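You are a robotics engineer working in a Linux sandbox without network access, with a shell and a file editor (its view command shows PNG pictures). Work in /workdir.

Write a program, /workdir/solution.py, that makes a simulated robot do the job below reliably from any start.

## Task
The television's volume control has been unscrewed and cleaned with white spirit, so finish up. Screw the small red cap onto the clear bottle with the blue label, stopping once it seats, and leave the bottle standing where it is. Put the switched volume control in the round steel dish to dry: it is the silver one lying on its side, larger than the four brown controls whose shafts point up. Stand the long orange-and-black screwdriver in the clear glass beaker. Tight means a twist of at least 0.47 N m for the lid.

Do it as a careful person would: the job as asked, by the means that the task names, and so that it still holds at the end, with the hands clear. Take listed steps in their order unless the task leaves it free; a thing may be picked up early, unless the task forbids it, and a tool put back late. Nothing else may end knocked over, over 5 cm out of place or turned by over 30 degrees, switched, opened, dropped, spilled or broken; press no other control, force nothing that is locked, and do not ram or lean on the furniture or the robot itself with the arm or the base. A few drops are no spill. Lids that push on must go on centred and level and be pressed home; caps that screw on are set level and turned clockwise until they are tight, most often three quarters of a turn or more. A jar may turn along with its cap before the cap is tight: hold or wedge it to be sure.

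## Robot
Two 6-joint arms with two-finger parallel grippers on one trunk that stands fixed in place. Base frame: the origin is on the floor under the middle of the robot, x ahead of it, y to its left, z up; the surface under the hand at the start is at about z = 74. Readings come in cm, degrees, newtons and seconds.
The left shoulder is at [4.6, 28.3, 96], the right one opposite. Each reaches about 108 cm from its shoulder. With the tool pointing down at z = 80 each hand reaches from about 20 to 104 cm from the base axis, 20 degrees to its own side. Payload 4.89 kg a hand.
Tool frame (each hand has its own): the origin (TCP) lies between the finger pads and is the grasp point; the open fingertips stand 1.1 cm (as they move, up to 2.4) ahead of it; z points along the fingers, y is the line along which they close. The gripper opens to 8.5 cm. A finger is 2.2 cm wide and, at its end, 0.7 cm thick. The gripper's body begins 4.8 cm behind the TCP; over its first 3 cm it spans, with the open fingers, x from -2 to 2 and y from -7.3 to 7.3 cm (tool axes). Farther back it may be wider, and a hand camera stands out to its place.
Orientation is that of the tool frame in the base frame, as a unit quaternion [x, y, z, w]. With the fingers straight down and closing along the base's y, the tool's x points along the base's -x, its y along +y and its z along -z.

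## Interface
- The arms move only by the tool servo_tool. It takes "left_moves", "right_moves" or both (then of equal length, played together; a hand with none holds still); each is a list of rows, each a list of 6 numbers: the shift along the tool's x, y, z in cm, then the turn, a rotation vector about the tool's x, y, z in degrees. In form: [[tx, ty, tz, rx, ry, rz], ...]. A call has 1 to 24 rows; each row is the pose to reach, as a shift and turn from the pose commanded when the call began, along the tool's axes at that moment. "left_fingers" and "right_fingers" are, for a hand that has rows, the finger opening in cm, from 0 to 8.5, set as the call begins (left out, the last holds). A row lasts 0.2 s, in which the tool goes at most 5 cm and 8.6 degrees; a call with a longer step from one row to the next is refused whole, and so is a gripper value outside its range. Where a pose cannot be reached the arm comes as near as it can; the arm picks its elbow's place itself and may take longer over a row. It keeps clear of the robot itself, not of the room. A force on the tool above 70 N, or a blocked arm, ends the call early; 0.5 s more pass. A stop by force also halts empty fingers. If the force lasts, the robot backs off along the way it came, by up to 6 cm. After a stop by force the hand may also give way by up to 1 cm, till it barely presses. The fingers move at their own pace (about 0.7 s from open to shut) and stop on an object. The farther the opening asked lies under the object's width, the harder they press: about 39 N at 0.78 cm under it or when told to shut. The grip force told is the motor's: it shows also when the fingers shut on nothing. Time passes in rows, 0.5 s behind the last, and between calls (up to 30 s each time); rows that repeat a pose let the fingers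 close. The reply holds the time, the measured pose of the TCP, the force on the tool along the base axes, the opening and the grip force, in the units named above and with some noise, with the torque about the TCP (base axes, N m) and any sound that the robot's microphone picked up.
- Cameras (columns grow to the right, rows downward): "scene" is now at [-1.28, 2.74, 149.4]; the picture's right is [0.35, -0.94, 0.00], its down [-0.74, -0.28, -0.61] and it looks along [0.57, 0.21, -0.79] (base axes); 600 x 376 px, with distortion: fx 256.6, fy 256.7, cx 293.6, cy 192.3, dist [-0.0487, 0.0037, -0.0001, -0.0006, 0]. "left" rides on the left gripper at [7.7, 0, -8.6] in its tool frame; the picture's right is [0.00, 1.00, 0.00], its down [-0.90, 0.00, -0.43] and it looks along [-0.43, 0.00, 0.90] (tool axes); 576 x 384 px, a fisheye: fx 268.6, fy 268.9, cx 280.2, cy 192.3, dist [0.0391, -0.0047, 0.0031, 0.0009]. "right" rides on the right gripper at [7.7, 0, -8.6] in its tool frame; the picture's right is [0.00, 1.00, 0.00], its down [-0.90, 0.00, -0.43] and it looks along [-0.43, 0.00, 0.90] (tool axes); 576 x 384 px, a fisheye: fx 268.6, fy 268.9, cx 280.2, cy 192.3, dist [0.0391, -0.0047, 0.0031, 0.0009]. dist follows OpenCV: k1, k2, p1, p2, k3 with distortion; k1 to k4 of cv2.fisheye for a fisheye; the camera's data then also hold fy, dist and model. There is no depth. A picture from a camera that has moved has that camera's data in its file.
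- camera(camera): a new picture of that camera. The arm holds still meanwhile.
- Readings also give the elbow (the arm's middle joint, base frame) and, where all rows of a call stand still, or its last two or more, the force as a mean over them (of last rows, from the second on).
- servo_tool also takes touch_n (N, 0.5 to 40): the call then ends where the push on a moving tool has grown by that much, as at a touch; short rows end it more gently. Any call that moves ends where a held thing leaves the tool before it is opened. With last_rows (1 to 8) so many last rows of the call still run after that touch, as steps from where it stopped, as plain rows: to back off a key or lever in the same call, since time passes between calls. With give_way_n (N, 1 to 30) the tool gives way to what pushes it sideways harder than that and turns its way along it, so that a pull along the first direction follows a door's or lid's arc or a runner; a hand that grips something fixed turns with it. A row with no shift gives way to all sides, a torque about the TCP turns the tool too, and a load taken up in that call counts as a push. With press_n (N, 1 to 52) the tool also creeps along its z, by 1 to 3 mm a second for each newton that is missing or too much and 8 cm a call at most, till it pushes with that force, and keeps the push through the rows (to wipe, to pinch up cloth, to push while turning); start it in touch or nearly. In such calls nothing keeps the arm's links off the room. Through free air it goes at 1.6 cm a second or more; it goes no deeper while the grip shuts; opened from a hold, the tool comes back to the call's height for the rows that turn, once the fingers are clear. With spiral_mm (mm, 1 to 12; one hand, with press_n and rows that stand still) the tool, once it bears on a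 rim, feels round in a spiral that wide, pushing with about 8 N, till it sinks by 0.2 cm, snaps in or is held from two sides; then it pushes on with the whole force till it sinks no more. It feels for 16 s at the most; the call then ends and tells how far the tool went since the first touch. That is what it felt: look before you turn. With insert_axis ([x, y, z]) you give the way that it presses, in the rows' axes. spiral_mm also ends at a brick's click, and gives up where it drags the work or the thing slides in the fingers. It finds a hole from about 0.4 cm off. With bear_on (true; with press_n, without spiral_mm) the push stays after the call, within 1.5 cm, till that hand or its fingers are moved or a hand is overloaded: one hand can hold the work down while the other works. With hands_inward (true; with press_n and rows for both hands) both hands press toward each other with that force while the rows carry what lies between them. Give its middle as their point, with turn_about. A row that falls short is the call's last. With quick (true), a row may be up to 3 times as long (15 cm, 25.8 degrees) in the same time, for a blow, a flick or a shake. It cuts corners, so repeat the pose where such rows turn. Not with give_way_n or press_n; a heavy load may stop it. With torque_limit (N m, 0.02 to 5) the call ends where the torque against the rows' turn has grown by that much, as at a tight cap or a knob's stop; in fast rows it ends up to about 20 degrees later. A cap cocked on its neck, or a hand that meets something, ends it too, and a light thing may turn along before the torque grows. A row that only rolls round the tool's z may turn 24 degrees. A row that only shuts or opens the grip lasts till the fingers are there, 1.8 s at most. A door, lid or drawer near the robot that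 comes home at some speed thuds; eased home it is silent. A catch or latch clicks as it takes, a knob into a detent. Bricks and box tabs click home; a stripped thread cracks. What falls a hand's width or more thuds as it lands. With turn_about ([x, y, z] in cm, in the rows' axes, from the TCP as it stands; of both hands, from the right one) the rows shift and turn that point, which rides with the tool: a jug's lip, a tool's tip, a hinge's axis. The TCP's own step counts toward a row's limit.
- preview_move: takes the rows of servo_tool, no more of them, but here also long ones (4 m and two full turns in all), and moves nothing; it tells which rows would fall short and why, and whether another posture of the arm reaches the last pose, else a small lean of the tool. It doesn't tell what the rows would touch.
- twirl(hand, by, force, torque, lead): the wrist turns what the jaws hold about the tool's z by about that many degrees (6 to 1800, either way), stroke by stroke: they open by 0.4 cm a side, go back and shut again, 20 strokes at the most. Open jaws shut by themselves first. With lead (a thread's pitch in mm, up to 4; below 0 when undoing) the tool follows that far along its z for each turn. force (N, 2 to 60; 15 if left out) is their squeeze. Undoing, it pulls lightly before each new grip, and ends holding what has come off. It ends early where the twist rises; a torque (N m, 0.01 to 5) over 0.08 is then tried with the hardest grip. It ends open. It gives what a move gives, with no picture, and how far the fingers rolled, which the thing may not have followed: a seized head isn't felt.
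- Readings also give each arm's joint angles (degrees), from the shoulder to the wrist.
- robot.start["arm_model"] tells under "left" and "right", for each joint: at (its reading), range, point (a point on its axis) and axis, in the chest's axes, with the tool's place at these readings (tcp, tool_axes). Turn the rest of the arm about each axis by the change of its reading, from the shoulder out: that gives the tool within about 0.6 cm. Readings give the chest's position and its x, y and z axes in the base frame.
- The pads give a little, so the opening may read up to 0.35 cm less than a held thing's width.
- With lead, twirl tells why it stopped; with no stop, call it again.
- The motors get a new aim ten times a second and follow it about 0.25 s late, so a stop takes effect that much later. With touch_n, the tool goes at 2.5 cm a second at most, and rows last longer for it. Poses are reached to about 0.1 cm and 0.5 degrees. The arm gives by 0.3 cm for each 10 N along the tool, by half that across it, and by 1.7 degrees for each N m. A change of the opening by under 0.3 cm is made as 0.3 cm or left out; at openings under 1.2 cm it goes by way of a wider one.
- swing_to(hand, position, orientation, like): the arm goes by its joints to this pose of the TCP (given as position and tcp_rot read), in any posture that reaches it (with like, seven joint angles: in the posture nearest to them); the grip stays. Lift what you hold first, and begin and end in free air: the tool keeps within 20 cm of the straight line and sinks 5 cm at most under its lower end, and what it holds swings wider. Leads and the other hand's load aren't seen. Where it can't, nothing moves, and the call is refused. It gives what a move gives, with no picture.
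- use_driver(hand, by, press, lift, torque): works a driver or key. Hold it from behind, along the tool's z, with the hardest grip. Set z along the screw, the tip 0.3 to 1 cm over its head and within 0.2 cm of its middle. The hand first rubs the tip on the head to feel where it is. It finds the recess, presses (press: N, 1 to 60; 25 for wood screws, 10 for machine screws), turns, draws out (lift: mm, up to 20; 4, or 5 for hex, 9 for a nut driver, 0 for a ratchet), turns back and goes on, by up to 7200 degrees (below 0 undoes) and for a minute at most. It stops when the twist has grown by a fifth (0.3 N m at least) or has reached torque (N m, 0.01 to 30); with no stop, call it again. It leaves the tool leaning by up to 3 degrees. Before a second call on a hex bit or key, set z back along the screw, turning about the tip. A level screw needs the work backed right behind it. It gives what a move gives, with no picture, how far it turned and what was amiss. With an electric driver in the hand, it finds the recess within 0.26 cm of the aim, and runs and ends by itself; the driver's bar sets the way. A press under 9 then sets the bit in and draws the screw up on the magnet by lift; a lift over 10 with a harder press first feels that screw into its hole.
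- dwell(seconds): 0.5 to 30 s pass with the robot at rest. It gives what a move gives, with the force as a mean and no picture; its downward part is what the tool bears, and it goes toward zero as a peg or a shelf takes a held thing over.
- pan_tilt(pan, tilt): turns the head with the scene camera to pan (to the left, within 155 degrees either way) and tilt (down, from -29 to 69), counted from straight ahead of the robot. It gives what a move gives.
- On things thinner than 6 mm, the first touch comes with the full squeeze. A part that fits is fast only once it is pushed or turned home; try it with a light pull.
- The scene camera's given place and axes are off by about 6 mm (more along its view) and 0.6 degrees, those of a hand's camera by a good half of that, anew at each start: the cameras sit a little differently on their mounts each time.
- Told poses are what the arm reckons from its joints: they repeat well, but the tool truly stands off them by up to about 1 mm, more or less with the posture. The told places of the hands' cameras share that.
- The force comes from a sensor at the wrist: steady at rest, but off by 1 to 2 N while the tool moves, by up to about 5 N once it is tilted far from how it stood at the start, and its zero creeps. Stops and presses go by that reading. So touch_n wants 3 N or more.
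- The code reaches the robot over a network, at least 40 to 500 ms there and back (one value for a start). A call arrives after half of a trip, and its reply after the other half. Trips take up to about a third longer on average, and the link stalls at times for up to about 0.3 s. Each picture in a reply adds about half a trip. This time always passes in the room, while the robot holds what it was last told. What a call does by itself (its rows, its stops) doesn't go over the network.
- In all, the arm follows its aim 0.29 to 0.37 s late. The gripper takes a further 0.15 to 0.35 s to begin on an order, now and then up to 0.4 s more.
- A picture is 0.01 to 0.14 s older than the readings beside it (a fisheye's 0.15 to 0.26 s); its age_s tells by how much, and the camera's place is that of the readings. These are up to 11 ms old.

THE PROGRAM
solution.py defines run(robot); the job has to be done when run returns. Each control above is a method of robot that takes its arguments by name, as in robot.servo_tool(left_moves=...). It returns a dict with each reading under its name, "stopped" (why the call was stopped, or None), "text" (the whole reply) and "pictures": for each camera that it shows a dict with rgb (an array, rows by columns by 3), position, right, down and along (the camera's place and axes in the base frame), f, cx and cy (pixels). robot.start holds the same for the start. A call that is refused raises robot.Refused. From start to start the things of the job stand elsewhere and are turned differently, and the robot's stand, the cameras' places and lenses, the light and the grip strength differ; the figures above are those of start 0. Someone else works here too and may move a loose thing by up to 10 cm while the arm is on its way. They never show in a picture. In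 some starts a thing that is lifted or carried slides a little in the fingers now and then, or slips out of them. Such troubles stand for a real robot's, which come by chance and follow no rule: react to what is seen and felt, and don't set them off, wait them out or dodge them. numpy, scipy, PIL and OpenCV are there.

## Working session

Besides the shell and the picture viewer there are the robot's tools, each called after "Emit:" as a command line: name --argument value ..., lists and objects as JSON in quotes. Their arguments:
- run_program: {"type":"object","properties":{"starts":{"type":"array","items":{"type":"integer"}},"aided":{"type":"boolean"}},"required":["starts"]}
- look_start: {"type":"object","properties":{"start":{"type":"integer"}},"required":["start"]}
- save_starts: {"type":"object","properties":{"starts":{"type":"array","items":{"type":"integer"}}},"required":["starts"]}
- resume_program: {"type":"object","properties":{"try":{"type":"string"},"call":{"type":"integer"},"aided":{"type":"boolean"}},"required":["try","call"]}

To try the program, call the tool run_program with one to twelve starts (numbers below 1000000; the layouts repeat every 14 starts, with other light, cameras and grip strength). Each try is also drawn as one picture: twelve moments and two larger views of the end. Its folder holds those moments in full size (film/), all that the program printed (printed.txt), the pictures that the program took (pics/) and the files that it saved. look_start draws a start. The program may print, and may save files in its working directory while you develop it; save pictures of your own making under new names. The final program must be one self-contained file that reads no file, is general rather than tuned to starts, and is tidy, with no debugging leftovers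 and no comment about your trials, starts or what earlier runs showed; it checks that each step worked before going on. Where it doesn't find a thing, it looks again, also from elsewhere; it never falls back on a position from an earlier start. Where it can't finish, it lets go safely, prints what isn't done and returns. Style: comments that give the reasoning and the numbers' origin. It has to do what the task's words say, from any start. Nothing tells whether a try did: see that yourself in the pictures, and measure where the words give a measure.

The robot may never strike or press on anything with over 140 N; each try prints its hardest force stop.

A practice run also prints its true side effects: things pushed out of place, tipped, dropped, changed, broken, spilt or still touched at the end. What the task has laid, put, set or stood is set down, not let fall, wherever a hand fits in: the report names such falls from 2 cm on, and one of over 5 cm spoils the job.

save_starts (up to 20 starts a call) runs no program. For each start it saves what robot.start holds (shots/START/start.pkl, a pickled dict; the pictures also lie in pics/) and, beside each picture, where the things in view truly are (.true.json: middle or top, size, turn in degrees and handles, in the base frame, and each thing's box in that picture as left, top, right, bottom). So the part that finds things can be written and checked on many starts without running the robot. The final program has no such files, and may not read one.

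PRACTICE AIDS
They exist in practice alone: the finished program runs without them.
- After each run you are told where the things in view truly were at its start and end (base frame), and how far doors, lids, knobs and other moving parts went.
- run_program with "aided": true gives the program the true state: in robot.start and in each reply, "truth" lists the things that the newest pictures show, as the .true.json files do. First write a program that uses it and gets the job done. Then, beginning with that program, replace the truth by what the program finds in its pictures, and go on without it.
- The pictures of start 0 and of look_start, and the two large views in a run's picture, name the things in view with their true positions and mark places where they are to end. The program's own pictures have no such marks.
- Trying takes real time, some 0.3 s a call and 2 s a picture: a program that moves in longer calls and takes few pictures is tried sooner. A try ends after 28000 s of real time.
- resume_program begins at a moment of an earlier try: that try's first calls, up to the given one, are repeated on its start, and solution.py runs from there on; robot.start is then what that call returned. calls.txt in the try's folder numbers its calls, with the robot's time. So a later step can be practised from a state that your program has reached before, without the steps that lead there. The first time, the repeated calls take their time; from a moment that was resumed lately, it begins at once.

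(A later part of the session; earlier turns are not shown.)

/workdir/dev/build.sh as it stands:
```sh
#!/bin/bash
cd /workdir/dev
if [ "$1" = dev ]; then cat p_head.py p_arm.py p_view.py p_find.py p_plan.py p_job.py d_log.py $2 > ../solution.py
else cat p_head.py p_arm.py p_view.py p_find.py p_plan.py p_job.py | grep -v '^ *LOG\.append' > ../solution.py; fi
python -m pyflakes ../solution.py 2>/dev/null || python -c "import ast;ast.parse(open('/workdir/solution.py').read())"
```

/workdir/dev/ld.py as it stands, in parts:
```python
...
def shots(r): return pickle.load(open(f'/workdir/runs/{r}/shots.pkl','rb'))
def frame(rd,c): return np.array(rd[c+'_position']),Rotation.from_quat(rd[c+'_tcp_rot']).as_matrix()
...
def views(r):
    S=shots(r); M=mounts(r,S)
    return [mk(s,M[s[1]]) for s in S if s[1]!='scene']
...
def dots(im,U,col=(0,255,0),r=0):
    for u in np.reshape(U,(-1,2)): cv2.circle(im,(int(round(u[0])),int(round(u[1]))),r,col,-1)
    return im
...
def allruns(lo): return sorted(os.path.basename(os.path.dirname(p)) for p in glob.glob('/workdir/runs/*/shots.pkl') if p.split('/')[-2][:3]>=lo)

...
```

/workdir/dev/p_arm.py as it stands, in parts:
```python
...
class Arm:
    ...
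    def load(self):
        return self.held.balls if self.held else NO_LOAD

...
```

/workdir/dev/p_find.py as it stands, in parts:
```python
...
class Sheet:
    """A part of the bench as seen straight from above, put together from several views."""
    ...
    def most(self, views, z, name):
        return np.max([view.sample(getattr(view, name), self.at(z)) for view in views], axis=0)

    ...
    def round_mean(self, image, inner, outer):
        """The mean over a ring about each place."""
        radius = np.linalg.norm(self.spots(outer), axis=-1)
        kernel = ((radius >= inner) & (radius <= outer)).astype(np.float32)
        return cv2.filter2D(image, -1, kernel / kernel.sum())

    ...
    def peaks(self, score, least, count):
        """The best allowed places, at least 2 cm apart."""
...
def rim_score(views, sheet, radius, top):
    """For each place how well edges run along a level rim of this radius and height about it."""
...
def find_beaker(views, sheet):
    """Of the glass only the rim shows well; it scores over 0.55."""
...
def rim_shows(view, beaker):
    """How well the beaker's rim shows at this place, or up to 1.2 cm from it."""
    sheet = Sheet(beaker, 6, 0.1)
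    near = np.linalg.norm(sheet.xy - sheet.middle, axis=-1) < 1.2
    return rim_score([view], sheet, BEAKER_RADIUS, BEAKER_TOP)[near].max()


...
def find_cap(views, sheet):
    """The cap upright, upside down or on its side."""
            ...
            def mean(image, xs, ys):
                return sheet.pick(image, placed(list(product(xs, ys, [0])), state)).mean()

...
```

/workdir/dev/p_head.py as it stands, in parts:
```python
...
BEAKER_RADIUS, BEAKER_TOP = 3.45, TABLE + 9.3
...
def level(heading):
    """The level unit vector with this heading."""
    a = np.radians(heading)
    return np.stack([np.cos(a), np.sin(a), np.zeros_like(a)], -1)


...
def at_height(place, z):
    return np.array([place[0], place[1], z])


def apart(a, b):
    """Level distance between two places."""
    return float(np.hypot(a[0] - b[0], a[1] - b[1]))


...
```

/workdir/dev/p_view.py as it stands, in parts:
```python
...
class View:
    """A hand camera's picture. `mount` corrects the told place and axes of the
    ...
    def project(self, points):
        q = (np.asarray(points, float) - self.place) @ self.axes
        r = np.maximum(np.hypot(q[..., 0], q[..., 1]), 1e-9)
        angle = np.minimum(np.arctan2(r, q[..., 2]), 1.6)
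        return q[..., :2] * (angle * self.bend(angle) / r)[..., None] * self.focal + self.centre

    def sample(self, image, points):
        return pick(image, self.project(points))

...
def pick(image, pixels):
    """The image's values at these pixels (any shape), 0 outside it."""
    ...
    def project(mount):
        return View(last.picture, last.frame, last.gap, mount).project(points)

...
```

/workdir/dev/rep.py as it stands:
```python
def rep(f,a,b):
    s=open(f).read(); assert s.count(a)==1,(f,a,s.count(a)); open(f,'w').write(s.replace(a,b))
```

View /workdir/runs/037_start109/film.png

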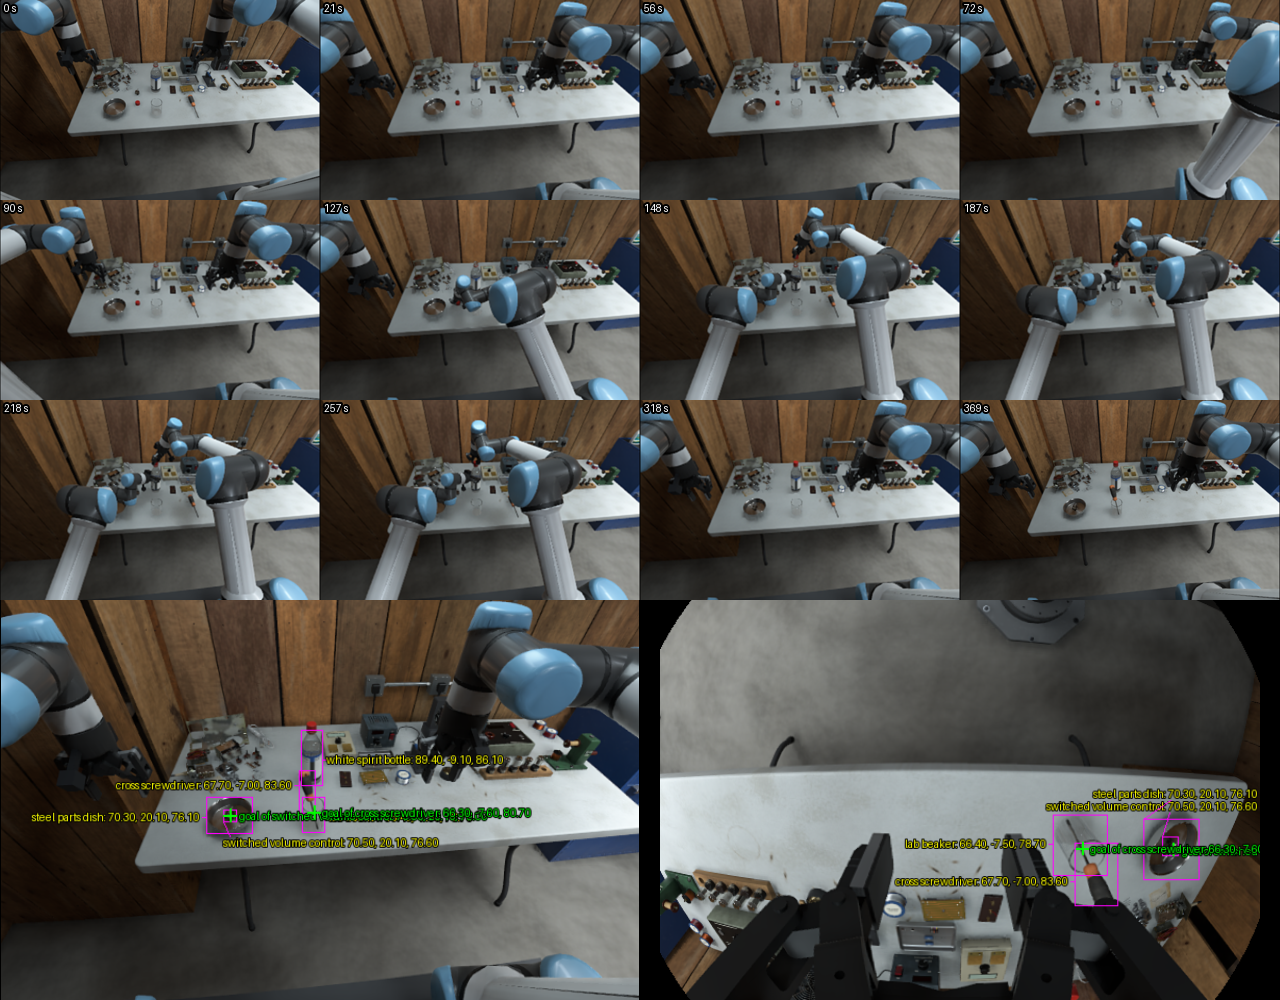

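View /workdir/runs/037_start109/pics/042_right.png

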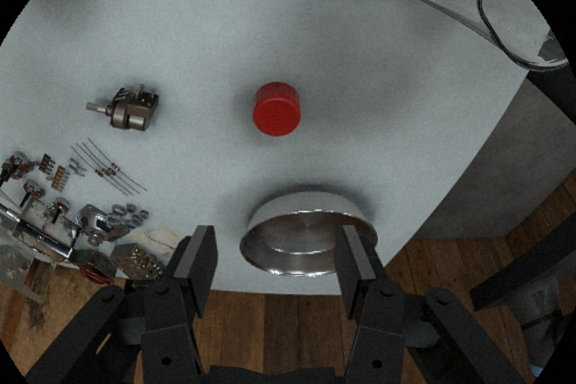

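```bash
cd /workdir/dev; cat ../runs/037_start109/pics/042_right.json; echo; cat ld.py; sed -n 400,620p ../solution.py
```

```text
{"position": [75.89, -6.0, 91.64], "right": [-0.9963, -0.0848, 0.0053], "down": [-0.0499, 0.6358, 0.7702], "along": [-0.0687, 0.7671, -0.6378], "f": 268.6, "cx": 280.2, "cy": 192.3, "fy": 268.9, "dist": [0.0391, -0.0047, 0.0031, 0.0009], "model": "fisheye", "age_s": 0.173}
import pickle,glob,sys,os,time
for f in ['p_head.py','p_arm.py','p_view.py','p_find.py','p_plan.py','p_job.py']:
    if os.path.exists('/workdir/dev/'+f): exec(compile(open('/workdir/dev/'+f).read(),f,'exec'))
from mont import mont
np.set_printoptions(suppress=True,precision=2,linewidth=200)
def shots(r): return pickle.load(open(f'/workdir/runs/{r}/shots.pkl','rb'))
def frame(rd,c): return np.array(rd[c+'_position']),Rotation.from_quat(rd[c+'_tcp_rot']).as_matrix()
RUNS=sorted(os.path.basename(os.path.dirname(p)) for p in glob.glob('/workdir/runs/0[01]*/shots.pkl') if p.split('/')[-2][:3] in('006','007','010'))
def mk(s,m=np.zeros(6)):
    v=View(s[2],frame(s[3],s[1]),s[3][s[1]+'_finger_gap'],m); v.tag,v.cam,v.rd,v.T=s[0],s[1],s[3],s[4]; v.places,v.held=(s[5],s[6]) if len(s)>5 else (None,None); return v
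def mounts(r,S):
    f=f'/workdir/runs/{r}/mount.pkl'
    if not os.path.exists(f):
        M={}
        for c in ('left','right'):
            M[c]=calibrate([mk(s) for s in S if s[0]=='survey' and s[1]==c][:4])
        pickle.dump(M,open(f,'wb'))
    return pickle.load(open(f,'rb'))
def views(r):
    S=shots(r); M=mounts(r,S)
    return [mk(s,M[s[1]]) for s in S if s[1]!='scene']
def crop(v,c,half,size=200,im=None):
    u=v.project(np.array(c,float)[:3]); h=270*half/np.linalg.norm(v.place-c[:3]); k=size/(2*h)
    A=np.array([[k,0,-k*(u[0]-h)],[0,k,-k*(u[1]-h)]])
    return cv2.warpAffine(v.picture['rgb'] if im is None else im,A,(size,size),flags=cv2.INTER_CUBIC),lambda px:np.asarray(px)@A[:,:2].T+A[:,2]
def dots(im,U,col=(0,255,0),r=0):
    for u in np.reshape(U,(-1,2)): cv2.circle(im,(int(round(u[0])),int(round(u[1]))),r,col,-1)
    return im
def u8(a,k=255): return np.clip(a*k,0,255).astype(np.uint8)
LOG=[]
def true(v,n):
    t=v.T[n]; c=t['handles'][0] if n=='screwdriver' else t['centre']; return np.array([*c,t['yaw'],0.])
def err(s,t,n): return 'NONE' if s is None else ' '.join(f'{a:5.2f}' for a in s[:2]-t[:2])+(f' {wrap(s[3]-t[3]):5.1f}' if n in('control','screwdriver') else '')

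def hpose(v):
    p,A=v.frame; h=bearing(A[:,1])-90; return pose_at(p,h,np.degrees(np.arctan2(A[:,2]@level(h),-A[2,2])))
def allruns(lo): return sorted(os.path.basename(os.path.dirname(p)) for p in glob.glob('/workdir/runs/*/shots.pkl') if p.split('/')[-2][:3]>=lo)

class FakeRobot:
    def __init__(s,n): s.start=pickle.load(open(f'/workdir/shots/{n%14}/start.pkl','rb'))
def fakejob(r,i):
    """Job as it was at picture i (bench from the first survey)."""
    V=views(r); j=Job(FakeRobot(int(r.split('start')[1]))); j.bench=Bench(V[:8]); sv=[v for v in V if v.tag=='single_out_control'][0]
    j.places=dict(sv.places); j.bench.leave_out(j.places)
    first=[v for v in V if 'control' in v.places][0]
    j.places['control']=first.places['control']; j.bench.leave_out(j.places)
    j.places=dict(V[i].places); j.reading=V[i].rd; return j,V
def culprit(room,pose):
    good,b,rad=room.arm.solve(pose,room.gap,room.load); b=b[0]
    out=np.linalg.norm(b[:,None,:2]-room.posts[:,:2],axis=-1)-room.posts[:,2]; over=b[:,None,2]-room.posts[:,3]
    P=(np.hypot(np.maximum(out,0),np.maximum(over,0))+np.minimum(np.maximum(out,over),0)).min(1)-rad
    B=room.bench.distance(b)-rad; O=(cdist(b,room.other)-room.other_radii).min(1)-rad; T=np.where(rad>0.55,b[:,2]-TABLE,99)-rad
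    return good[0],[(n,round(float(a.min()),1),int(a.argmin()),np.round(b[a.argmin()],0).tolist()) for n,a in (('post',P),('bench',B),('other',O),('table',T))]

    def __init__(self, picture, frame, gap, mount=(0, 0, 0, 0, 0, 0)):
        self.picture, self.frame, self.gap = picture, frame, gap
        told = Rotation.from_matrix(np.array([picture[k] for k in ("right", "down", "along")]).T)
        self.place = np.array(picture["position"]) + told.apply(mount[:3])
        self.axes = (told * Rotation.from_rotvec(mount[3:], degrees=True)).as_matrix()
        self.focal = np.array([picture["f"], picture["fy"]])
        self.centre = np.array([picture["cx"], picture["cy"]])

    def bend(self, angle):
        """The fisheye's radial factor."""
        return np.polyval([*self.picture["dist"][::-1], 1.0], angle * angle)

    def project(self, points):
        q = (np.asarray(points, float) - self.place) @ self.axes
        r = np.maximum(np.hypot(q[..., 0], q[..., 1]), 1e-9)
        angle = np.minimum(np.arctan2(r, q[..., 2]), 1.6)
        return q[..., :2] * (angle * self.bend(angle) / r)[..., None] * self.focal + self.centre

    def sample(self, image, points):
        return pick(image, self.project(points))

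    def scale(self, place):
        """Pixels per cm at that place."""
        return self.focal[0] / np.linalg.norm(place[:3] - self.place)

    def without(self, solids):
        """The same picture with all that these convex solids cover counted as not seen."""
        view = copy(self)
        view.seen = self.seen.copy()
        for points in solids:
            cv2.fillConvexPoly(view.seen, cv2.convexHull(np.int32(self.project(points))), 0)
        view.bare = self.bare * view.seen
        return view

    @cached_property
    def seen(self):
        """1 where the picture shows the room, 0 on the hand itself and outside the lens."""
        seen = np.zeros(self.picture["rgb"].shape[:2], np.uint8)
        cv2.circle(seen, np.int32(self.centre), int(1.12 * self.focal[0]), 1, -1)
        seen[:2], seen[-2:], seen[:, :2], seen[:, -2:] = 0, 0, 0, 0
        tip, y = fingertip(self.gap), self.gap / 2
        finger = [(y - 0.05, tip + 0.1), (y + 0.85, tip + 0.1), (y + 1.6, tip - 4.5), (y - 0.05, tip - 4.5)]
        link = [(y + 0.3, tip - 3.4), (y + 2.3, tip - 3.6), (6.0 + 0.2 * self.gap, -6.5), (0.8, -6.5)]
        palm = [(0, -4.7), (3.2, -4.7), (3.2, -7), (0, -7)]
        for corners, width in ((finger, 1.15), (link, 1.7), (palm, 1.0)):
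            for side in (1, -1):
                local = np.array([(x, side * v, z) for v, z in corners for x in (-width, width)])
                pixels = self.project(self.frame[0] + local @ self.frame[1].T)
                cv2.fillConvexPoly(seen, cv2.convexHull(np.int32(pixels)), 0)
        return seen.astype(np.float32)

    @cached_property
    def rgb(self):
        """Colours scaled so that the bench, the largest bright grey area, is about 1."""
        rgb = self.picture["rgb"].astype(np.float32)
        soft = cv2.blur(rgb, (5, 5))[::3, ::3].reshape(-1, 3)
        low, high = soft.min(1), soft.max(1)
        grey = soft[(high - low < 0.3 * high) & (low > 0.6 * np.percentile(low, 97))]
        return rgb / np.maximum(np.median(grey if len(grey) else soft, axis=0), 1).astype(np.float32)

    @cached_property
    def soft(self):
        return cv2.GaussianBlur(self.rgb, (0, 0), 0.8)

    @cached_property
    def light(self):
        return self.soft.mean(2)

    @cached_property
    def redness(self):
        """Grows evenly with the share of pure red in a pixel; about 0 for grey, wood and brass."""
        r, g, b = cv2.split(self.soft)
        return np.minimum(r - g, r - 2 * g + b)

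    @cached_property
    def not_red(self):
        return -self.redness

    @cached_property
    def red(self):
        """1 on the cap (redness 0.5 to 0.75 of its red), 0 on orange and wood (up to 0.25)."""
        return ramp(self.redness / (self.soft[..., 0] + 0.15), 0.2, 0.42)

    @cached_property
    def orange(self):
        r, g, b = cv2.split(self.soft)
        hue = (g - b) / np.maximum(r - b, 0.05)
        return ramp((r - b) / (r + 0.2), 0.33, 0.5) * ramp(hue, 0.08, 0.18) * ramp(hue, 0.6, 0.45)

    @cached_property
    def blue(self):
        r, g, b = cv2.split(self.soft)
        return ramp((b - np.maximum(r, g)) / (b + 0.15), 0.1, 0.3)

    @cached_property
    def edges(self):
        return edge_field(self.rgb)

    @cached_property
    def bare(self):
        """1 on bare bench: grey, smooth, and part of a large such area."""
        smooth = cv2.GaussianBlur(np.log(self.light + 0.1), (0, 0), 0.8)
        steep = np.hypot(*np.gradient(smooth)) > 0.03
        grey = np.ptp(cv2.blur(self.soft, (3, 3)), axis=2) < 0.14 * self.light
        plain = ndimage.binary_opening(grey & ~steep & (self.light > 0.55) & (self.seen > 0), iterations=1)
        labels, _ = ndimage.label(plain)
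        return (plain & (np.bincount(labels.ravel()) > 2500)[labels]).astype(np.float32)


def ramp(value, zero, one):
    return np.clip((value - zero) / (one - zero), 0, 1)


def pick(image, pixels):
    """The image's values at these pixels (any shape), 0 outside it."""
    flat = pixels.reshape(-1, 2).astype(np.float32)
    if not len(flat):
        return np.zeros(pixels.shape[:-1] + image.shape[2:])
    rows = np.resize(flat, (-(-len(flat) // 1024), 1024, 2))
    got = cv2.remap(np.asarray(image, np.float32), rows, None, cv2.INTER_LINEAR)
    return got.reshape(-1, *image.shape[2:])[:len(flat)].reshape(pixels.shape[:-1] + image.shape[2:])


def doubled(normals):
    """Directions with their angle doubled, so that opposite ones are the same."""
    x, y = normals[..., 0], normals[..., 1]
    return np.stack([x * x - y * y, 2 * x * y], -1)


def edge_field(rgb):
    """At each pixel the doubled direction across the edge there; its length is 1 on
    a clear edge and near 0 on noise and soft shadows (under 3 % a pixel)."""
    smooth = cv2.GaussianBlur(np.log(rgb + 0.15), (0, 0), 1.0)
    slope = np.stack(np.gradient(smooth, axis=(1, 0)), -1)
    return doubled(slope).mean(2) / ((slope ** 2).sum(3).mean(2)[..., None] + 0.03 ** 2)


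def find_edges(image, pixels, normals, reach):
    """For each pixel the offset along its normal to the sharpest change of colour
    (in a grey image: the sharpest rise) within reach, and how sharp that is."""
    offsets = np.arange(-reach - 1, reach + 1.01, 0.25)
    profile = pick(image, pixels[:, None] + offsets[:, None] * normals[:, None])
    slope = ndimage.gaussian_filter1d(profile, 3.0, axis=1, order=1, mode="nearest")[:, 4:-4] * 4
    sharp = np.linalg.norm(slope, axis=2) if slope.ndim == 3 else np.maximum(slope, 0)
    peak = sharp.max(1, keepdims=True)
    near = np.abs(np.arange(sharp.shape[1]) - sharp.argmax(1)[:, None]) <= 5
    weight = np.maximum(sharp - 0.7 * peak, 0) * near + 1e-9
    return (weight * offsets[4:-4]).sum(1) / weight.sum(1), peak[:, 0]


def fit_edges(model, guess, spread, reaches, faint):
    """Moves a model's outline onto the edges of pictures, searching within each
    reach (pixels) in turn. model(values) gives for each picture its image, the outline's
    outward normals and a function from values to its pixels. `spread` says how far each
    value may be from the guess; edges below `faint` are ignored. Gives the values and
    the share of the outline that then lies on an edge."""
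    guess = values = np.array(guess, float)
    spread = np.array(spread, float)
    free = np.eye(len(guess))[spread > 0] * spread
    for reach in reaches:
        marks, weights = [], []
        for image, normals, locate in model(values):
            if len(normals):
                offset, sharp = find_edges(image, locate(values), normals, reach)
                marks.append((locate, locate(values) + offset[:, None] * normals, normals))
                weights.append(ramp(sharp, faint, 2 * faint))
        if not marks:
            return guess, 0.0
        weight, done = np.concatenate(weights), (values - guess)[spread > 0] / spread[spread > 0]

        def misfit(step):
            return np.concatenate([((locate(values + step @ free) - target) * normals).sum(1)
                                   for locate, target, normals in marks])

        step = least_squares(lambda s: np.append(misfit(s) * weight, 0.3 * (done + s)), 0 * done,
                             loss="soft_l1", f_scale=0.2 + 0.08 * reach, max_nfev=20, ftol=1e-4).x
        share = float(np.mean((np.abs(misfit(step)) < 1.0) & (weight > 0)))
        values = values + step @ free
    return values, share


def calibrate(views):
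    """How a hand camera sits on its mount, from where it sees its own open pads."""
    # The four edges of each pad that stand out (tool frame, measured in the pictures),
    # and for each point a second one a little farther along its edge.
    edges = [((1.01, 5.0, 0.26), (1.01, 5.0, 0.81), 4), ((1.01, 4.85, 0.97), (1.01, 4.45, 0.97), 3),
             ((0.6, 4.255, 1.07), (-0.8, 4.255, 1.07), 8), ((-1.28, 4.38, 0.45), (-1.28, 4.38, -2.05), 8)]
    local = np.array([[(a + u * np.subtract(b, a)) * (1, s, 1) for u in (t, t + 0.01 * s)]
                      for s in (1, -1) for a, b, n in edges for t in np.linspace(0, 1, n)])
    last = views[-1]
    points = last.frame[0] + local @ last.frame[1].T
    # The pads stay put while the background changes: the brightest of all shows them best.
    image = np.minimum(np.max([view.rgb.mean(2) for view in views], axis=0), 1.0)

    def project(mount):
        return View(last.picture, last.frame, last.gap, mount).project(points)

    way = unit(np.diff(project(np.zeros(6)), axis=1)[:, 0])
    normals = np.stack([-way[:, 1], way[:, 0]], -1)

    def contrast(mount):
        pixels = project(mount)[:, 0]
        return np.mean(pick(image, pixels + 2.5 * normals) - pick(image, pixels - 2.5 * normals))

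    steps = np.arange(-0.75, 0.76, 0.15)
    rough = max(((x, y, 1.6 * z, 0, 0, 0) for x in steps for y in steps for z in steps), key=contrast)
    # So near the camera a small pan or tilt looks like a shift, and is taken up as one.
    return fit_edges(lambda _: [(image, normals, lambda mount: project(mount)[:, 0])],
                     rough, (0.3, 0.3, 0.3, 0, 0, 0.3), (5, 3, 2), 0.05)[0]


# ---------------------------------------------------------------- finding the things

def outline(view, shape, state):
    """Points of the shape (own frame) on its visible outline, and their normals in the picture."""
    hulls = []
    for part in shape:
        pixels = view.project(placed(part, state))
        corners = cv2.convexHull(pixels.astype(np.float32), returnPoints=False)[:, 0]
        way = np.roll(pixels[corners], -1, axis=0) - pixels[corners]
```

```bash
cd /workdir/dev; sed -n 620,905p ../solution.py
```

```text
        way = np.roll(pixels[corners], -1, axis=0) - pixels[corners]
        hulls.append((part[corners], pixels[corners], way, unit(way[:, ::-1] * (1, -1))))
    points, normals = [], []
    for index, (corners, _, way, outward) in enumerate(hulls):
        length = np.append(0, np.cumsum(np.linalg.norm(way, axis=1)))
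        at = np.interp(np.arange(0, length[-1], max(2.0, length[-1] / 80)), length, np.arange(len(length)))
        edge = at.astype(int) % len(corners)
        along = corners[edge] + (at % 1)[:, None] * (np.roll(corners, -1, axis=0) - corners)[edge]
        pixels = view.project(placed(along, state))
        keep = pick(view.seen, pixels - 2 * outward[edge]) > 0.99
        for _, others, _, facing in hulls[:index] + hulls[index + 1:]:
            keep &= ((pixels[:, None] - others) * facing).sum(2).max(1) > 1.0
        points.append(along[keep])
        normals.append(outward[edge][keep])
    return np.concatenate(points), np.concatenate(normals)


def fit_shape(views, shape, guess, spread, image="rgb"):
    """The state at which the shape's outline fits the pictures best, and the share of it that fits.
    `spread` says how far it may be from the guess: along its yaw, across, up, in yaw and in pitch."""
    guess, basis = np.array(guess, float), np.eye(5)
    basis[:2, :3] = level(guess[3] + np.array([0, 90]))

    def model(change):
        outlines = [(view, *outline(view, shape, guess + change @ basis)) for view in views]
        return [(getattr(view, image), normals,
                 lambda c, view=view, points=points: view.project(placed(points, guess + c @ basis)))
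                for view, points, normals in outlines]

    first = max(3.0, 0.5 * views[0].scale(guess))
    change, share = fit_edges(model, np.zeros(5), spread, (first, max(2.5, first / 2), 2.5, 2), 0.025)
    return guess + change @ basis, share


def edge_match(views, shape, state, shifts=((0, 0, 0),)):
    """How well edges in the pictures run along the shape's outline (1 at best), for each shift."""
    matches = [np.zeros((len(shifts), 0))]
    for view in views:
        points, normals = outline(view, shape, state)
        found = view.sample(view.edges, placed(points, state) + np.array(shifts)[:, None])
        matches.append((found * doubled(normals)).sum(2))
    matches = np.concatenate(matches, 1)
    # A few points of a mostly hidden outline prove little.
    return matches.sum(1) / max(matches.shape[1], 40)


def clearest(views, place, count):
    """The views that show this place best: unhidden, near and from above."""
    around = place[:3] + 2.5 * level(np.arange(0, 360, 45))
    worth = [view.sample(view.seen, around).mean() ** 3 * view.scale(place) * unit(view.place - place[:3])[2]
             for view in views]
    return [views[i] for i in np.argsort(worth)[::-1][:count] if worth[i] >= 0.5 * max(worth)]


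class Sheet:
    """A part of the bench as seen straight from above, put together from several views."""

    def __init__(self, middle, half, step):
        self.middle, self.step, self.low = middle[:2], step, np.subtract(middle[:2], half)
        lines = [np.arange(low, high, step) for low, high in zip(self.low, np.add(middle[:2], half))]
        self.xy = np.stack(np.meshgrid(*lines, indexing="ij"), -1)
        self.allowed = np.ones(self.xy.shape[:2], bool)

    def at(self, z):
        return np.dstack([self.xy, np.full(self.xy.shape[:2], z)])

    def layers(self, views, z):
        """For each view its pixels of the plane at this height, and their weight: steep views count most."""
        points = self.at(z)
        for view in views:
            pixels = view.project(points)
            yield view, pixels, pick(view.seen, pixels) * unit(view.place - points)[..., 2].clip(0) ** 4

    def means(self, views, z, *names):
        sums, total = 0, 0.001
        for view, pixels, weight in self.layers(views, z):
            sums = sums + weight * np.array([pick(getattr(view, name), pixels) for name in names])
            total = total + weight
        return sums / total

    def most(self, views, z, name):
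        return np.max([view.sample(getattr(view, name), self.at(z)) for view in views], axis=0)

    def spots(self, outer):
        steps = np.arange(-round(outer / self.step), round(outer / self.step) + 1) * self.step
        return np.stack(np.meshgrid(steps, steps), -1)

    def round_mean(self, image, inner, outer):
        """The mean over a ring about each place."""
        radius = np.linalg.norm(self.spots(outer), axis=-1)
        kernel = ((radius >= inner) & (radius <= outer)).astype(np.float32)
        return cv2.filter2D(image, -1, kernel / kernel.sum())

    def alone(self, views, z, inner, outer):
        """How much of a ring about each place is bare bench, of what is allowed and in view of it."""
        bare, seen = (self.round_mean(self.most(views, z, name) * self.allowed, inner, outer)
                      for name in ("bare", "seen"))
        return bare / np.maximum(seen, 0.5)

    def peaks(self, score, least, count):
        """The best allowed places, at least 2 cm apart."""
        top = self.allowed & (score >= least) & (score == ndimage.maximum_filter(score, int(4 / self.step)))
        places = []
        for place in self.xy[top][np.argsort(-score[top])]:
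            if all(apart(place, other) > 2 for other in places) and len(places) < count:
                places.append(place)
        return places

    def pick(self, image, points):
        return pick(image, ((points[..., :2] - self.low) / self.step)[..., ::-1])


def rim_score(views, sheet, radius, top):
    """For each place how well edges run along a level rim of this radius and height about it."""
    field, total = 0, 0.001
    for view, pixels, weight in sheet.layers(views, top):
        weight = cv2.erode(weight, np.ones((5, 5)))
        field, total = field + weight[..., None] * edge_field(pick(view.rgb, pixels)), total + weight
    spots = sheet.spots(radius + 0.6)
    ring = np.exp(-0.5 * ((np.linalg.norm(spots, axis=-1) - radius) / 0.16) ** 2)
    kernel = doubled(unit(spots)) * (ring / ring.sum())[..., None]
    votes = sum(cv2.filter2D(field[..., i] / total, -1, kernel[..., i]) for i in (0, 1))
    # The hand may hide up to half of the rim.
    return votes / np.maximum(cv2.filter2D(1 - 0.001 / total, -1, ring / ring.sum()), 0.5)


def find_dish(views, sheet):
    """A rim of the dish's size; it scores over 0.55, chance edges under 0.4."""
    score = rim_score(views, sheet, DISH_RADIUS, DISH_TOP)
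    return next((np.array([*place, DISH_TOP, 0, 90]) for place in sheet.peaks(score, 0.45, 1)), None)


def find_beaker(views, sheet):
    """Of the glass only the rim shows well; it scores over 0.55."""
    score = rim_score(views, sheet, BEAKER_RADIUS, BEAKER_TOP)
    if len(views) > 1:
        # From afar, round things among the clutter score as much, but they are dark inside.
        score *= ramp(sheet.round_mean(sheet.means(views, BEAKER_TOP, "light")[0], 0, 3), 0.4, 0.85)
    else:
        # In one slanting picture a partly hidden rim may score only 0.35 and chance edges
        # up to 0.5, so the last known place, the sheet's middle, is given the benefit.
        score = np.where(np.linalg.norm(sheet.xy - sheet.middle, axis=-1) < 1.5, score + 0.17, score * (score > 0.52))
    return next((np.array([*place, BEAKER_TOP, 0, 90]) for place in sheet.peaks(score, 0.47, 1)), None)


def rim_shows(view, beaker):
    """How well the beaker's rim shows at this place, or up to 1.2 cm from it."""
    sheet = Sheet(beaker, 6, 0.1)
    near = np.linalg.norm(sheet.xy - sheet.middle, axis=-1) < 1.2
    return rim_score([view], sheet, BEAKER_RADIUS, BEAKER_TOP)[near].max()


def band_colour(view, image, middles, radius, heights):
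    """For upright round bands about these middles: the image's mean on the side that
    faces the camera, and how much of that side is in view."""
    toward = bearing(view.place[:2] - middles)[..., None] + np.linspace(-80, 80, 17)
    points = np.dstack([middles, np.zeros(middles.shape[:2])])[:, :, None] + radius * level(toward)
    pixels = view.project(points[..., None, :] + np.outer(heights, UP))
    seen = pick(view.seen, pixels)
    return (pick(image, pixels) * seen).mean((2, 3)), seen.mean((2, 3))


def find_bottle(views, sheet):
    """The label's blue top edge and, above it, the red ring that the cap has left on the neck."""
    every = max(1, round(0.6 / sheet.step))
    middles, score = sheet.xy[::every, ::every], 1.0
    for name, radius, height in (("blue", BOTTLE_RADIUS, TABLE + 13.2), ("red", RING_RADIUS, RING)):
        found = [band_colour(view, cv2.GaussianBlur(getattr(view, name), (0, 0), 1.5), middles, radius, [height])
                 for view in views]
        colour, seen = np.sum(found, axis=0)
        score = score * np.sqrt(np.maximum(colour, 0) / (seen + 0.3))
    best = np.unravel_index(score.argmax(), score.shape)
    return np.array([*middles[best], BOTTLE_TOP, 0, 90]) if score[best] > 0.15 else None


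def find_neck(view, near, cap):
    """The bottle's exact place from a close view of its red ring; the cap, red as well, is blanked out."""
    hull = cv2.convexHull(np.int32(view.project(placed(1.25 * CAP[0], cap))))
    shown = cv2.fillConvexPoly(np.ones_like(view.seen), hull, 0)
    for half, step, image in ((2.5, 0.1, view.red), (0.25, 0.015, view.redness)):
        middles = Sheet(near, half, step).xy
        score, _ = band_colour(view, image * shown, middles, RING_RADIUS, RING + np.array([-0.12, 0, 0.12]))
        near = middles[np.unravel_index(score.argmax(), score.shape)]
        if image is view.red and score.max() < 0.45:
            return None
    return np.array([*near, BOTTLE_TOP, 0, 90])


def find_cap(views, sheet):
    """The cap upright, upside down or on its side."""
    red, = sheet.means(views, TABLE + 1.4, "red")
    for place in sheet.peaks(sheet.round_mean(red, 0, 1.8), 0.35, 3):
        best = clearest(views, at_height(place, TABLE + 1), 2)
        state, share = fit_shape(best, CAP, (*place, TABLE + CAP_HEIGHT / 2, 0, 90), (1, 1, 0, 0, 0), "not_red")
        # A cap on its side fits as one on end by 0.4 at most, and as it lies by 0.8.
        for yaw in range(0, 360, 45) if share < 0.6 else ():
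            lying, fit = fit_shape(best, CAP, (*place, TABLE + CAP_RADIUS, yaw, 0), (1, 1, 0, 45, 0), "not_red")
            if fit - 0.15 > share:
                state, share = lying, fit - 0.15
        if share > 0.4:
            # The top is at least 1.3 times as red as its blurred edge, the inside of the mouth at most 1.06.
            inside, edge = (np.median(best[0].sample(best[0].redness, placed(lathe([(CAP_HEIGHT / 2, r)]), state)))
                            for r in (1.05, 1.55))
            return state if inside > 1.18 * edge else state * (1, 1, 1, 1, -1)
    return None


def find_screwdriver(views, sheet):
    """Orange neck, black grip and orange butt in a row, with light bench on both sides."""
    orange, light = sheet.means(views, TABLE + 1.8, "orange", "light")
    options = []
    for neck in sheet.peaks(sheet.round_mean(orange, 0, 1.0) - sheet.round_mean(orange, 2.2, 3), 0.15, 10):
        for yaw in range(0, 360, 5):
            state = np.array([*(neck - 4.5 * level(yaw)[:2]), TABLE + 1.5, yaw, -DRIVER_SLOPE])

            def mean(image, xs, ys):
                return sheet.pick(image, placed(list(product(xs, ys, [0])), state)).mean()

            beside = np.mean([mean(light, (-2, 0, 2), [y]) for y in (-2.9, 2.9)])
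            dark = np.clip(beside - mean(light, (-1.8, 0, 1.8), (-0.6, 0.6)), 0, 1)
            options.append((dark * mean(orange, (-4, -3.5), (-0.9, 0, 0.9)), state))
    options.sort(key=lambda option: -option[0])
    if not options or options[0][0] < 0.1:
        return None
    # Neck and butt look alike: the shaft's outline tells which end is which.
    state = options[0][1]
    turned = np.array([*placed([0.8, 0, 0], state)[:2], state[2], state[3] + 180, state[4]])
    best = clearest(views, state, 2)
    fits = [fit_shape(best, SCREWDRIVER, guess + (0, 0, 0, turn, 0), (1, 1, 0, 8, 0))[0]
            for guess in (state, turned) for turn in (-3, 0, 3)]
    matches = [edge_match(best, SCREWDRIVER, fit)[0] for fit in fits]
    return fits[np.argmax(matches)] if max(matches) > 0.5 else None


def match_control(views, place, reach, rests):
    """The control's best fit within reach of this place on a floor: edge match, state and rest."""
    steps = np.arange(-reach, reach + 0.01, 0.15 + 0.03 * reach)
    shifts = np.array([(x, y, 0, 0, 0) for x, y in product(steps, steps) if np.hypot(x, y) <= reach])
    fits = []
    for rest in rests:
        shape = [Rotation.from_rotvec(rest.tipped, degrees=True).apply(part) for part in CONTROL]
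        states = np.array([(*place + rest.height * UP, yaw, rest.pitch) for yaw in range(0, 360, 12)])
        matches = np.array([edge_match(views, shape, state, shifts[:, :3]) for state in states])
        state, _ = fit_shape(views, shape, states[matches.max(1).argmax()] + shifts[matches.max(0).argmax()],
                             (0.3, 0.3, 0, 6, 0))
        fits.append((edge_match(views, shape, state)[0], state, rest))
    # In doubt it lies on its flat side: where it does not, the true rest wins by twice this margin.
    return max(fits, key=lambda fit: fit[0] + 0.06 * (fit[2] is RESTS[0]))


# The control is worth 0.25 or more, other lumps up to 0.15.
CONTROL_WORTH = 0.17


def lumps(views, sheet):
    """For each place how much of a disc of the control's size is neither bench, cap nor screwdriver."""
    z = TABLE + RESTS[0].height
    red, orange = sheet.means(views, z, "red", "orange")
    solid = sheet.most(views, z, "seen") - sheet.most(views, z, "bare") - red - orange
    return sheet.round_mean(solid * sheet.allowed, 0, 1.7)


def rank_controls(views, sheet, rests):
    """Lumps of the control's size, as (worth, state), the likeliest first: the control
    has its outline, shaft and all, and lies by itself, while the brown ones stand in a bunch."""
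    lump = lumps(views, sheet) * sheet.alone(views, TABLE + RESTS[0].height, 3.2, 4.7)
    options = []
    for place in sheet.peaks(lump, 0.4, 6):
        place = at_height(place, TABLE)
        match, state, _ = match_control(clearest(views, place, 2), place, 1.2, rests)
        options.append((match * sheet.pick(lump, state) ** 3, state))
    options.sort(key=lambda option: -option[0])
    return options


FINDERS = {"bottle": find_bottle, "dish": find_dish, "beaker": find_beaker, "cap": find_cap,
           "screwdriver": find_screwdriver}


# ---------------------------------------------------------------- keeping clear

def posts_of(name, state):
    """Upright cylinders [x, y, radius, top] that cover one of the job's things."""
    x, y = state[:2]
    if name == "bottle":
        return [(x, y, BOTTLE_RADIUS, TABLE + 17), (x, y, 2.9, TABLE + 20), (x, y, 1.9, BOTTLE_TOP + 0.6)]
```

```bash
cd /workdir/dev; cat > t70.py <<'E'
from ld import *
import json
def pic(run,name):
    d=json.load(open(f'/workdir/runs/{run}/pics/{name}.json')); d['rgb']=cv2.imread(f'/workdir/runs/{run}/pics/{name}.png')[...,::-1].copy()
    C=np.array([d[k] for k in('right','down','along')]).T
    L=np.array([[0,1,0],[-.9,0,-.43],[-.43,0,.9]]).T
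    A=Rotation.from_matrix(C@np.linalg.inv(L)).as_matrix()
    return d,(np.array(d['position'])-A@[7.7,0,-8.6],A)
if __name__=='__main__':
    d,f=pic('037_start109','042_right'); v=View(d,f,5.64)
    b=np.array([66.4,-7.5,BEAKER_TOP,0,90]); sh=Sheet(b,18,0.1)
    s=rim_score([v],sh,BEAKER_RADIUS,BEAKER_TOP)
    for p in sh.peaks(s,0.2,5): print(p,sh.pick(s,p), sh.pick(sh.round_mean(sh.most([v],BEAKER_TOP,'seen'),3.2,3.7),p))
    print(find_beaker([v],sh), rim_shows(v,b), v.sample(v.seen,b[:3]+BEAKER_RADIUS*level(np.arange(0,360,10))).mean())
    print(find_cap([v],Sheet(np.array([73,5.]),18,0.1)))
    im=d['rgb'].copy()
    for p in sh.peaks(s,0.45,3): dots(im,v.project(at_height(p,BEAKER_TOP)+BEAKER_RADIUS*level(np.arange(0,360,10))))
    dots(im,v.project(b[:3]+BEAKER_RADIUS*level(np.arange(0,360,10))),(255,255,0))
    cv2.imwrite('/workdir/pics/z.png',cv2.resize(im[...,::-1],None,fx=1.5,fy=1.5))
E
python t70.py
```

```text
[72.9  6.7] 0.5050731 0.8680851
[66.5 -7.9] 0.34845063 0.25524184
[52.3  1. ] 0.21756287 0.41719323
[62.4  9.2] 0.20197564 1.0
[66.5 -7.9 83.3  0.  90. ] 0.3484506445593095 0.30555555
[75.17  4.63 75.1   0.   90.  ]
```

```bash
cd /workdir/dev; cat > t71.py <<'E'
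from ld import *
from multiprocessing import Pool
def one(r):
    out=[]
    try: V=views(r)
    except Exception as e: return out
    for i,v in enumerate(V):
        if v.tag not in('pick_up','watch','locate') or not v.places or 'beaker' not in v.places or 'beaker' not in v.T: continue
        b=v.places['beaker']; t=np.array(v.T['beaker']['centre'])
        if v.tag=='pick_up' and apart(b,v.frame[0])>25: continue
        sh=Sheet(b,18,0.1); s=rim_score([v],sh,BEAKER_RADIUS,BEAKER_TOP)
        d=np.linalg.norm(sh.xy-b[:2],axis=-1); dt=np.linalg.norm(sh.xy-t[:2],axis=-1)
        out.append((r,i,v.tag,apart(b,t),s[dt<1.2].max(initial=0),s[(dt>2)&(d<11.5)].max(),s[(dt>2)&(d>=11.5)].max()))
    return out
if __name__=='__main__':
    R=[x for o in Pool(4).map(one,allruns('014')) for x in o]
    for tag in('pick_up','watch','locate'):
        A=np.array([x[3:] for x in R if x[2]==tag])
        if len(A): print(tag,len(A),'true',np.percentile(A[:,1],[0,5,25,50]),'false near',np.sort(A[:,2])[-6:],'far',np.sort(A[:,3])[-6:])
    for x in R:
        if x[3]>1.5 or x[5]>0.44: print(x[:3],np.round(x[3:],2))
E
nproc; timeout 560 python t71.py
```

```text
2
watch 94 true [0.39 0.43 0.49 0.51] false near [0.38 0.39 0.39 0.39 0.39 0.42] far [0.46 0.47 0.47 0.47 0.47 0.47]
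```

View /workdir/runs/037_start114/film.png

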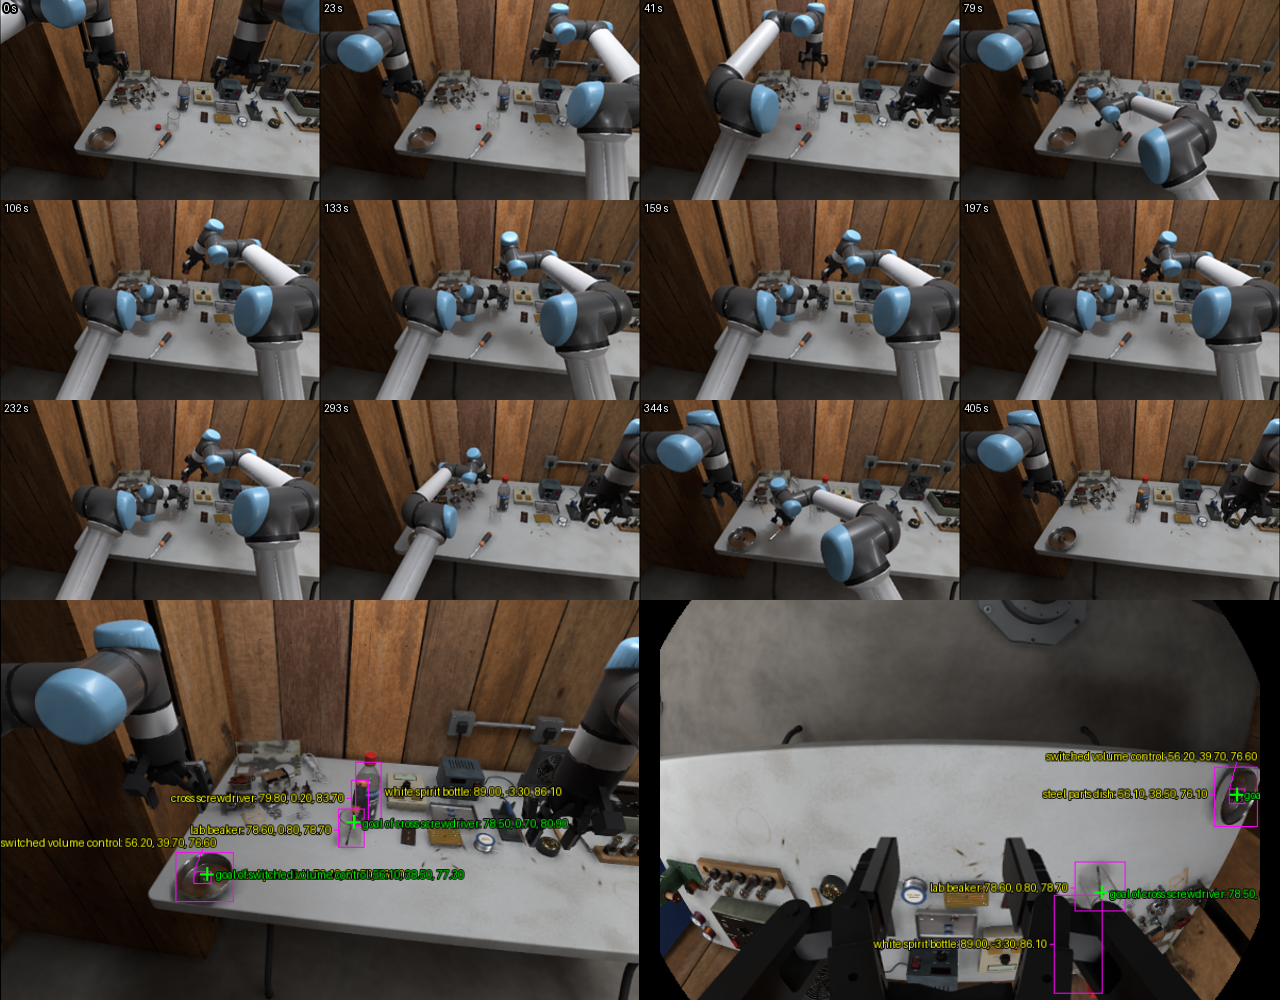

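```bash
cd /workdir/dev; cat > t72.py <<'E'
from t70 import *
r='037_start114'
for f in sorted(glob.glob(f'/workdir/runs/{r}/pics/*.json')):
    n=os.path.basename(f)[:-5]
    if 'scene' in n: continue
    d,fr=pic(r,n); v=View(d,fr,8.5)
    o=[]
    for b in([73.1,1.7],[78.6,0.8]):
        b=np.array([*b,BEAKER_TOP]); o+=[rim_shows(v,b),v.sample(v.seen,b+BEAKER_RADIUS*level(np.arange(0,360,10))).mean()]
    print(n,np.round(fr[0]),'old %.2f (seen %.1f)  new %.2f (seen %.1f)'%tuple(o))
E
python t72.py; python - <<'E'
import pickle,collections
print(collections.Counter(s[0] for s in pickle.load(open('/workdir/runs/035_start104/shots.pkl','rb'))))
E
```

```text
000_left [ 50.  25. 120.] old 0.52 (seen 0.6)  new 0.14 (seen 0.0)
000_right [ 45. -16. 122.] old 0.50 (seen 0.8)  new 0.04 (seen 1.0)
006_right [ 54. -28. 104.] old 0.00 (seen 0.0)  new 0.00 (seen 0.0)
010_right [ 68. -44. 108.] old 0.53 (seen 1.0)  new 0.10 (seen 1.0)
014_right [ 68. -12. 108.] old 0.69 (seen 1.0)  new 0.09 (seen 1.0)
017_right [ 90. -22. 108.] old 0.72 (seen 0.6)  new 0.10 (seen 1.0)
023_left [ 56.  16. 104.] old 0.36 (seen 0.3)  new 0.00 (seen 0.0)
027_left [ 63.  29. 108.] old 0.54 (seen 1.0)  new 0.05 (seen 1.0)
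030_left [ 80.   4. 108.] old 0.74 (seen 1.0)  new 0.12 (seen 1.0)
034_left [ 94.  20. 106.] old 0.00 (seen 0.0)  new 0.00 (seen 0.6)
038_left [98. 10. 89.] old 0.00 (seen 0.0)  new 0.00 (seen 0.0)
044_right [70. 10. 87.] old 0.18 (seen 1.0)  new 0.35 (seen 1.0)
054_right [ 89.  -4. 104.] old 0.06 (seen 0.7)  new 0.75 (seen 1.0)
058_right [ 89.  -4. 104.] old 0.18 (seen 0.7)  new 0.61 (seen 1.0)
063_right [ 89.  -4. 104.] old 0.08 (seen 0.7)  new 0.50 (seen 1.0)
067_right [ 89.  -3. 102.] old 0.10 (seen 0.8)  new 0.47 (seen 1.0)
168_left [103.  10.  87.] old 0.00 (seen 0.0)  new 0.00 (seen 0.0)
177_left [56. 40. 89.] old 0.00 (seen 0.0)  new 0.00 (seen 0.0)
184_left [56. 40. 89.] old 0.00 (seen 0.0)  new 0.00 (seen 0.0)
188_right [62.  5. 87.] old 0.17 (seen 1.0)  new 0.57 (seen 0.9)
200_left [ 72.  16. 108.] old 0.07 (seen 1.0)  new 0.53 (seen 1.0)
206_left [ 84.  14. 109.] old 0.06 (seen 1.0)  new 0.57 (seen 1.0)
208_right [ 81.  -0. 101.] old 0.00 (seen 0.0)  new 0.00 (seen 0.0)
214_left [ 84.  14. 109.] old 0.06 (seen 1.0)  new 0.44 (seen 1.0)
219_left [ 84.  14. 109.] old 0.07 (seen 1.0)  new 0.42 (seen 1.0)
Counter({'survey': 8, 'hold_bottle': 2, 'set_cap': 2, 'stand_screwdriver': 2, 'single_out_control': 1, 'pick_up cap': 1, 'pick_up control': 1, 'put_in_dish': 1, 'dry_control': 1, 'pick_up screwdriver': 1, 'watch': 1, 'insert': 1})
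```

View /workdir/runs/037_start114/pics/044_right.png

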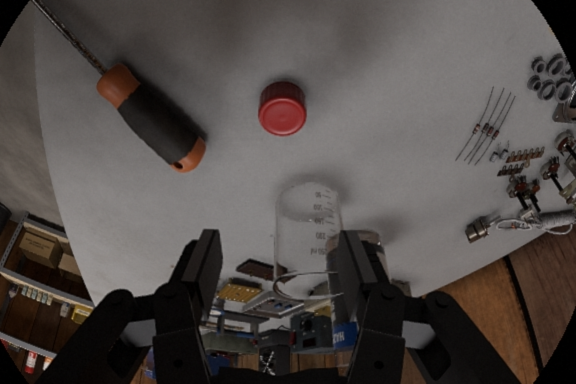

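```bash
cd /workdir/dev; cat ../runs/037_start114/pics/044_right.json; echo; sed -i "s/if v.tag not in('pick_up','watch','locate')/v.tag=v.tag.split()[0]\n        if v.tag not in('pick_up','watch','locate')/" t71.py; timeout 570 python t71.py
```

```text
{"position": [64.62, 19.24, 91.69], "right": [0.8695, 0.4939, -0.0019], "down": [0.3161, -0.5535, 0.7706], "along": [0.3795, -0.6705, -0.6374], "f": 268.6, "cx": 280.2, "cy": 192.3, "fy": 268.9, "dist": [0.0391, -0.0047, 0.0031, 0.0009], "model": "fisheye", "age_s": 0.174}
pick_up 199 true [0.   0.   0.31 0.43] false near [0.4  0.4  0.4  0.41 0.41 0.46] far [0.44 0.45 0.46 0.47 0.49 0.5 ]
watch 94 true [0.39 0.43 0.49 0.51] false near [0.38 0.39 0.39 0.39 0.39 0.42] far [0.46 0.47 0.47 0.47 0.47 0.47]
locate 85 true [0.   0.   0.04 0.45] false near [0.32 0.33 0.33 0.33 0.34 0.38] far [0.42 0.43 0.43 0.44 0.44 0.45]
('026_start58', 9, 'pick_up') [6.79 0.59 0.32 0.26]
('031_start68', 10, 'pick_up') [0.36 0.   0.46 0.29]
```

```bash
cd /workdir/dev; python - <<'E'
from rep import rep
rep('p_find.py','''        # In one slanting picture a partly hidden rim may score only 0.35 and chance edges
        # up to 0.5, so the last known place, the sheet's middle, is given the benefit.
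        score = np.where(np.linalg.norm(sheet.xy - sheet.middle, axis=-1) < 1.5, score + 0.17, score * (score > 0.52))
''','''        # In one slanting picture a partly hidden rim may score only 0.35 and chance edges up to 0.5, so the last
        # known place, the sheet's middle, is given the benefit, and none counts beyond a move of about 10 cm.
        moved = np.linalg.norm(sheet.xy - sheet.middle, axis=-1)
        score = np.where(moved < 1.5, score + 0.17, score * (score > 0.52) * (moved < 11.5))
''')
E
./build.sh; python unused.py; grep -c LOG ../solution.py; awk 'length>120' ../solution.py; diff ../solution.py ../solution_037.py; python t70.py; cp ../solution.py ../solution_038.py
```

```text
def unused run
undefined set()
0
759,762c759,761
<         # In one slanting picture a partly hidden rim may score only 0.35 and chance edges up to 0.5, so the last
<         # known place, the sheet's middle, is given the benefit, and none counts beyond a move of about 10 cm.
<         moved = np.linalg.norm(sheet.xy - sheet.middle, axis=-1)
<         score = np.where(moved < 1.5, score + 0.17, score * (score > 0.52) * (moved < 11.5))
---
>         # In one slanting picture a partly hidden rim may score only 0.35 and chance edges
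>         # up to 0.5, so the last known place, the sheet's middle, is given the benefit.
>         score = np.where(np.linalg.norm(sheet.xy - sheet.middle, axis=-1) < 1.5, score + 0.17, score * (score > 0.52))
[72.9  6.7] 0.5050731 0.8680851
[66.5 -7.9] 0.34845063 0.25524184
[52.3  1. ] 0.21756287 0.41719323
[62.4  9.2] 0.20197564 1.0
[66.5 -7.9 83.3  0.  90. ] 0.3484506445593095 0.30555555
[75.17  4.63 75.1   0.   90.  ]
```

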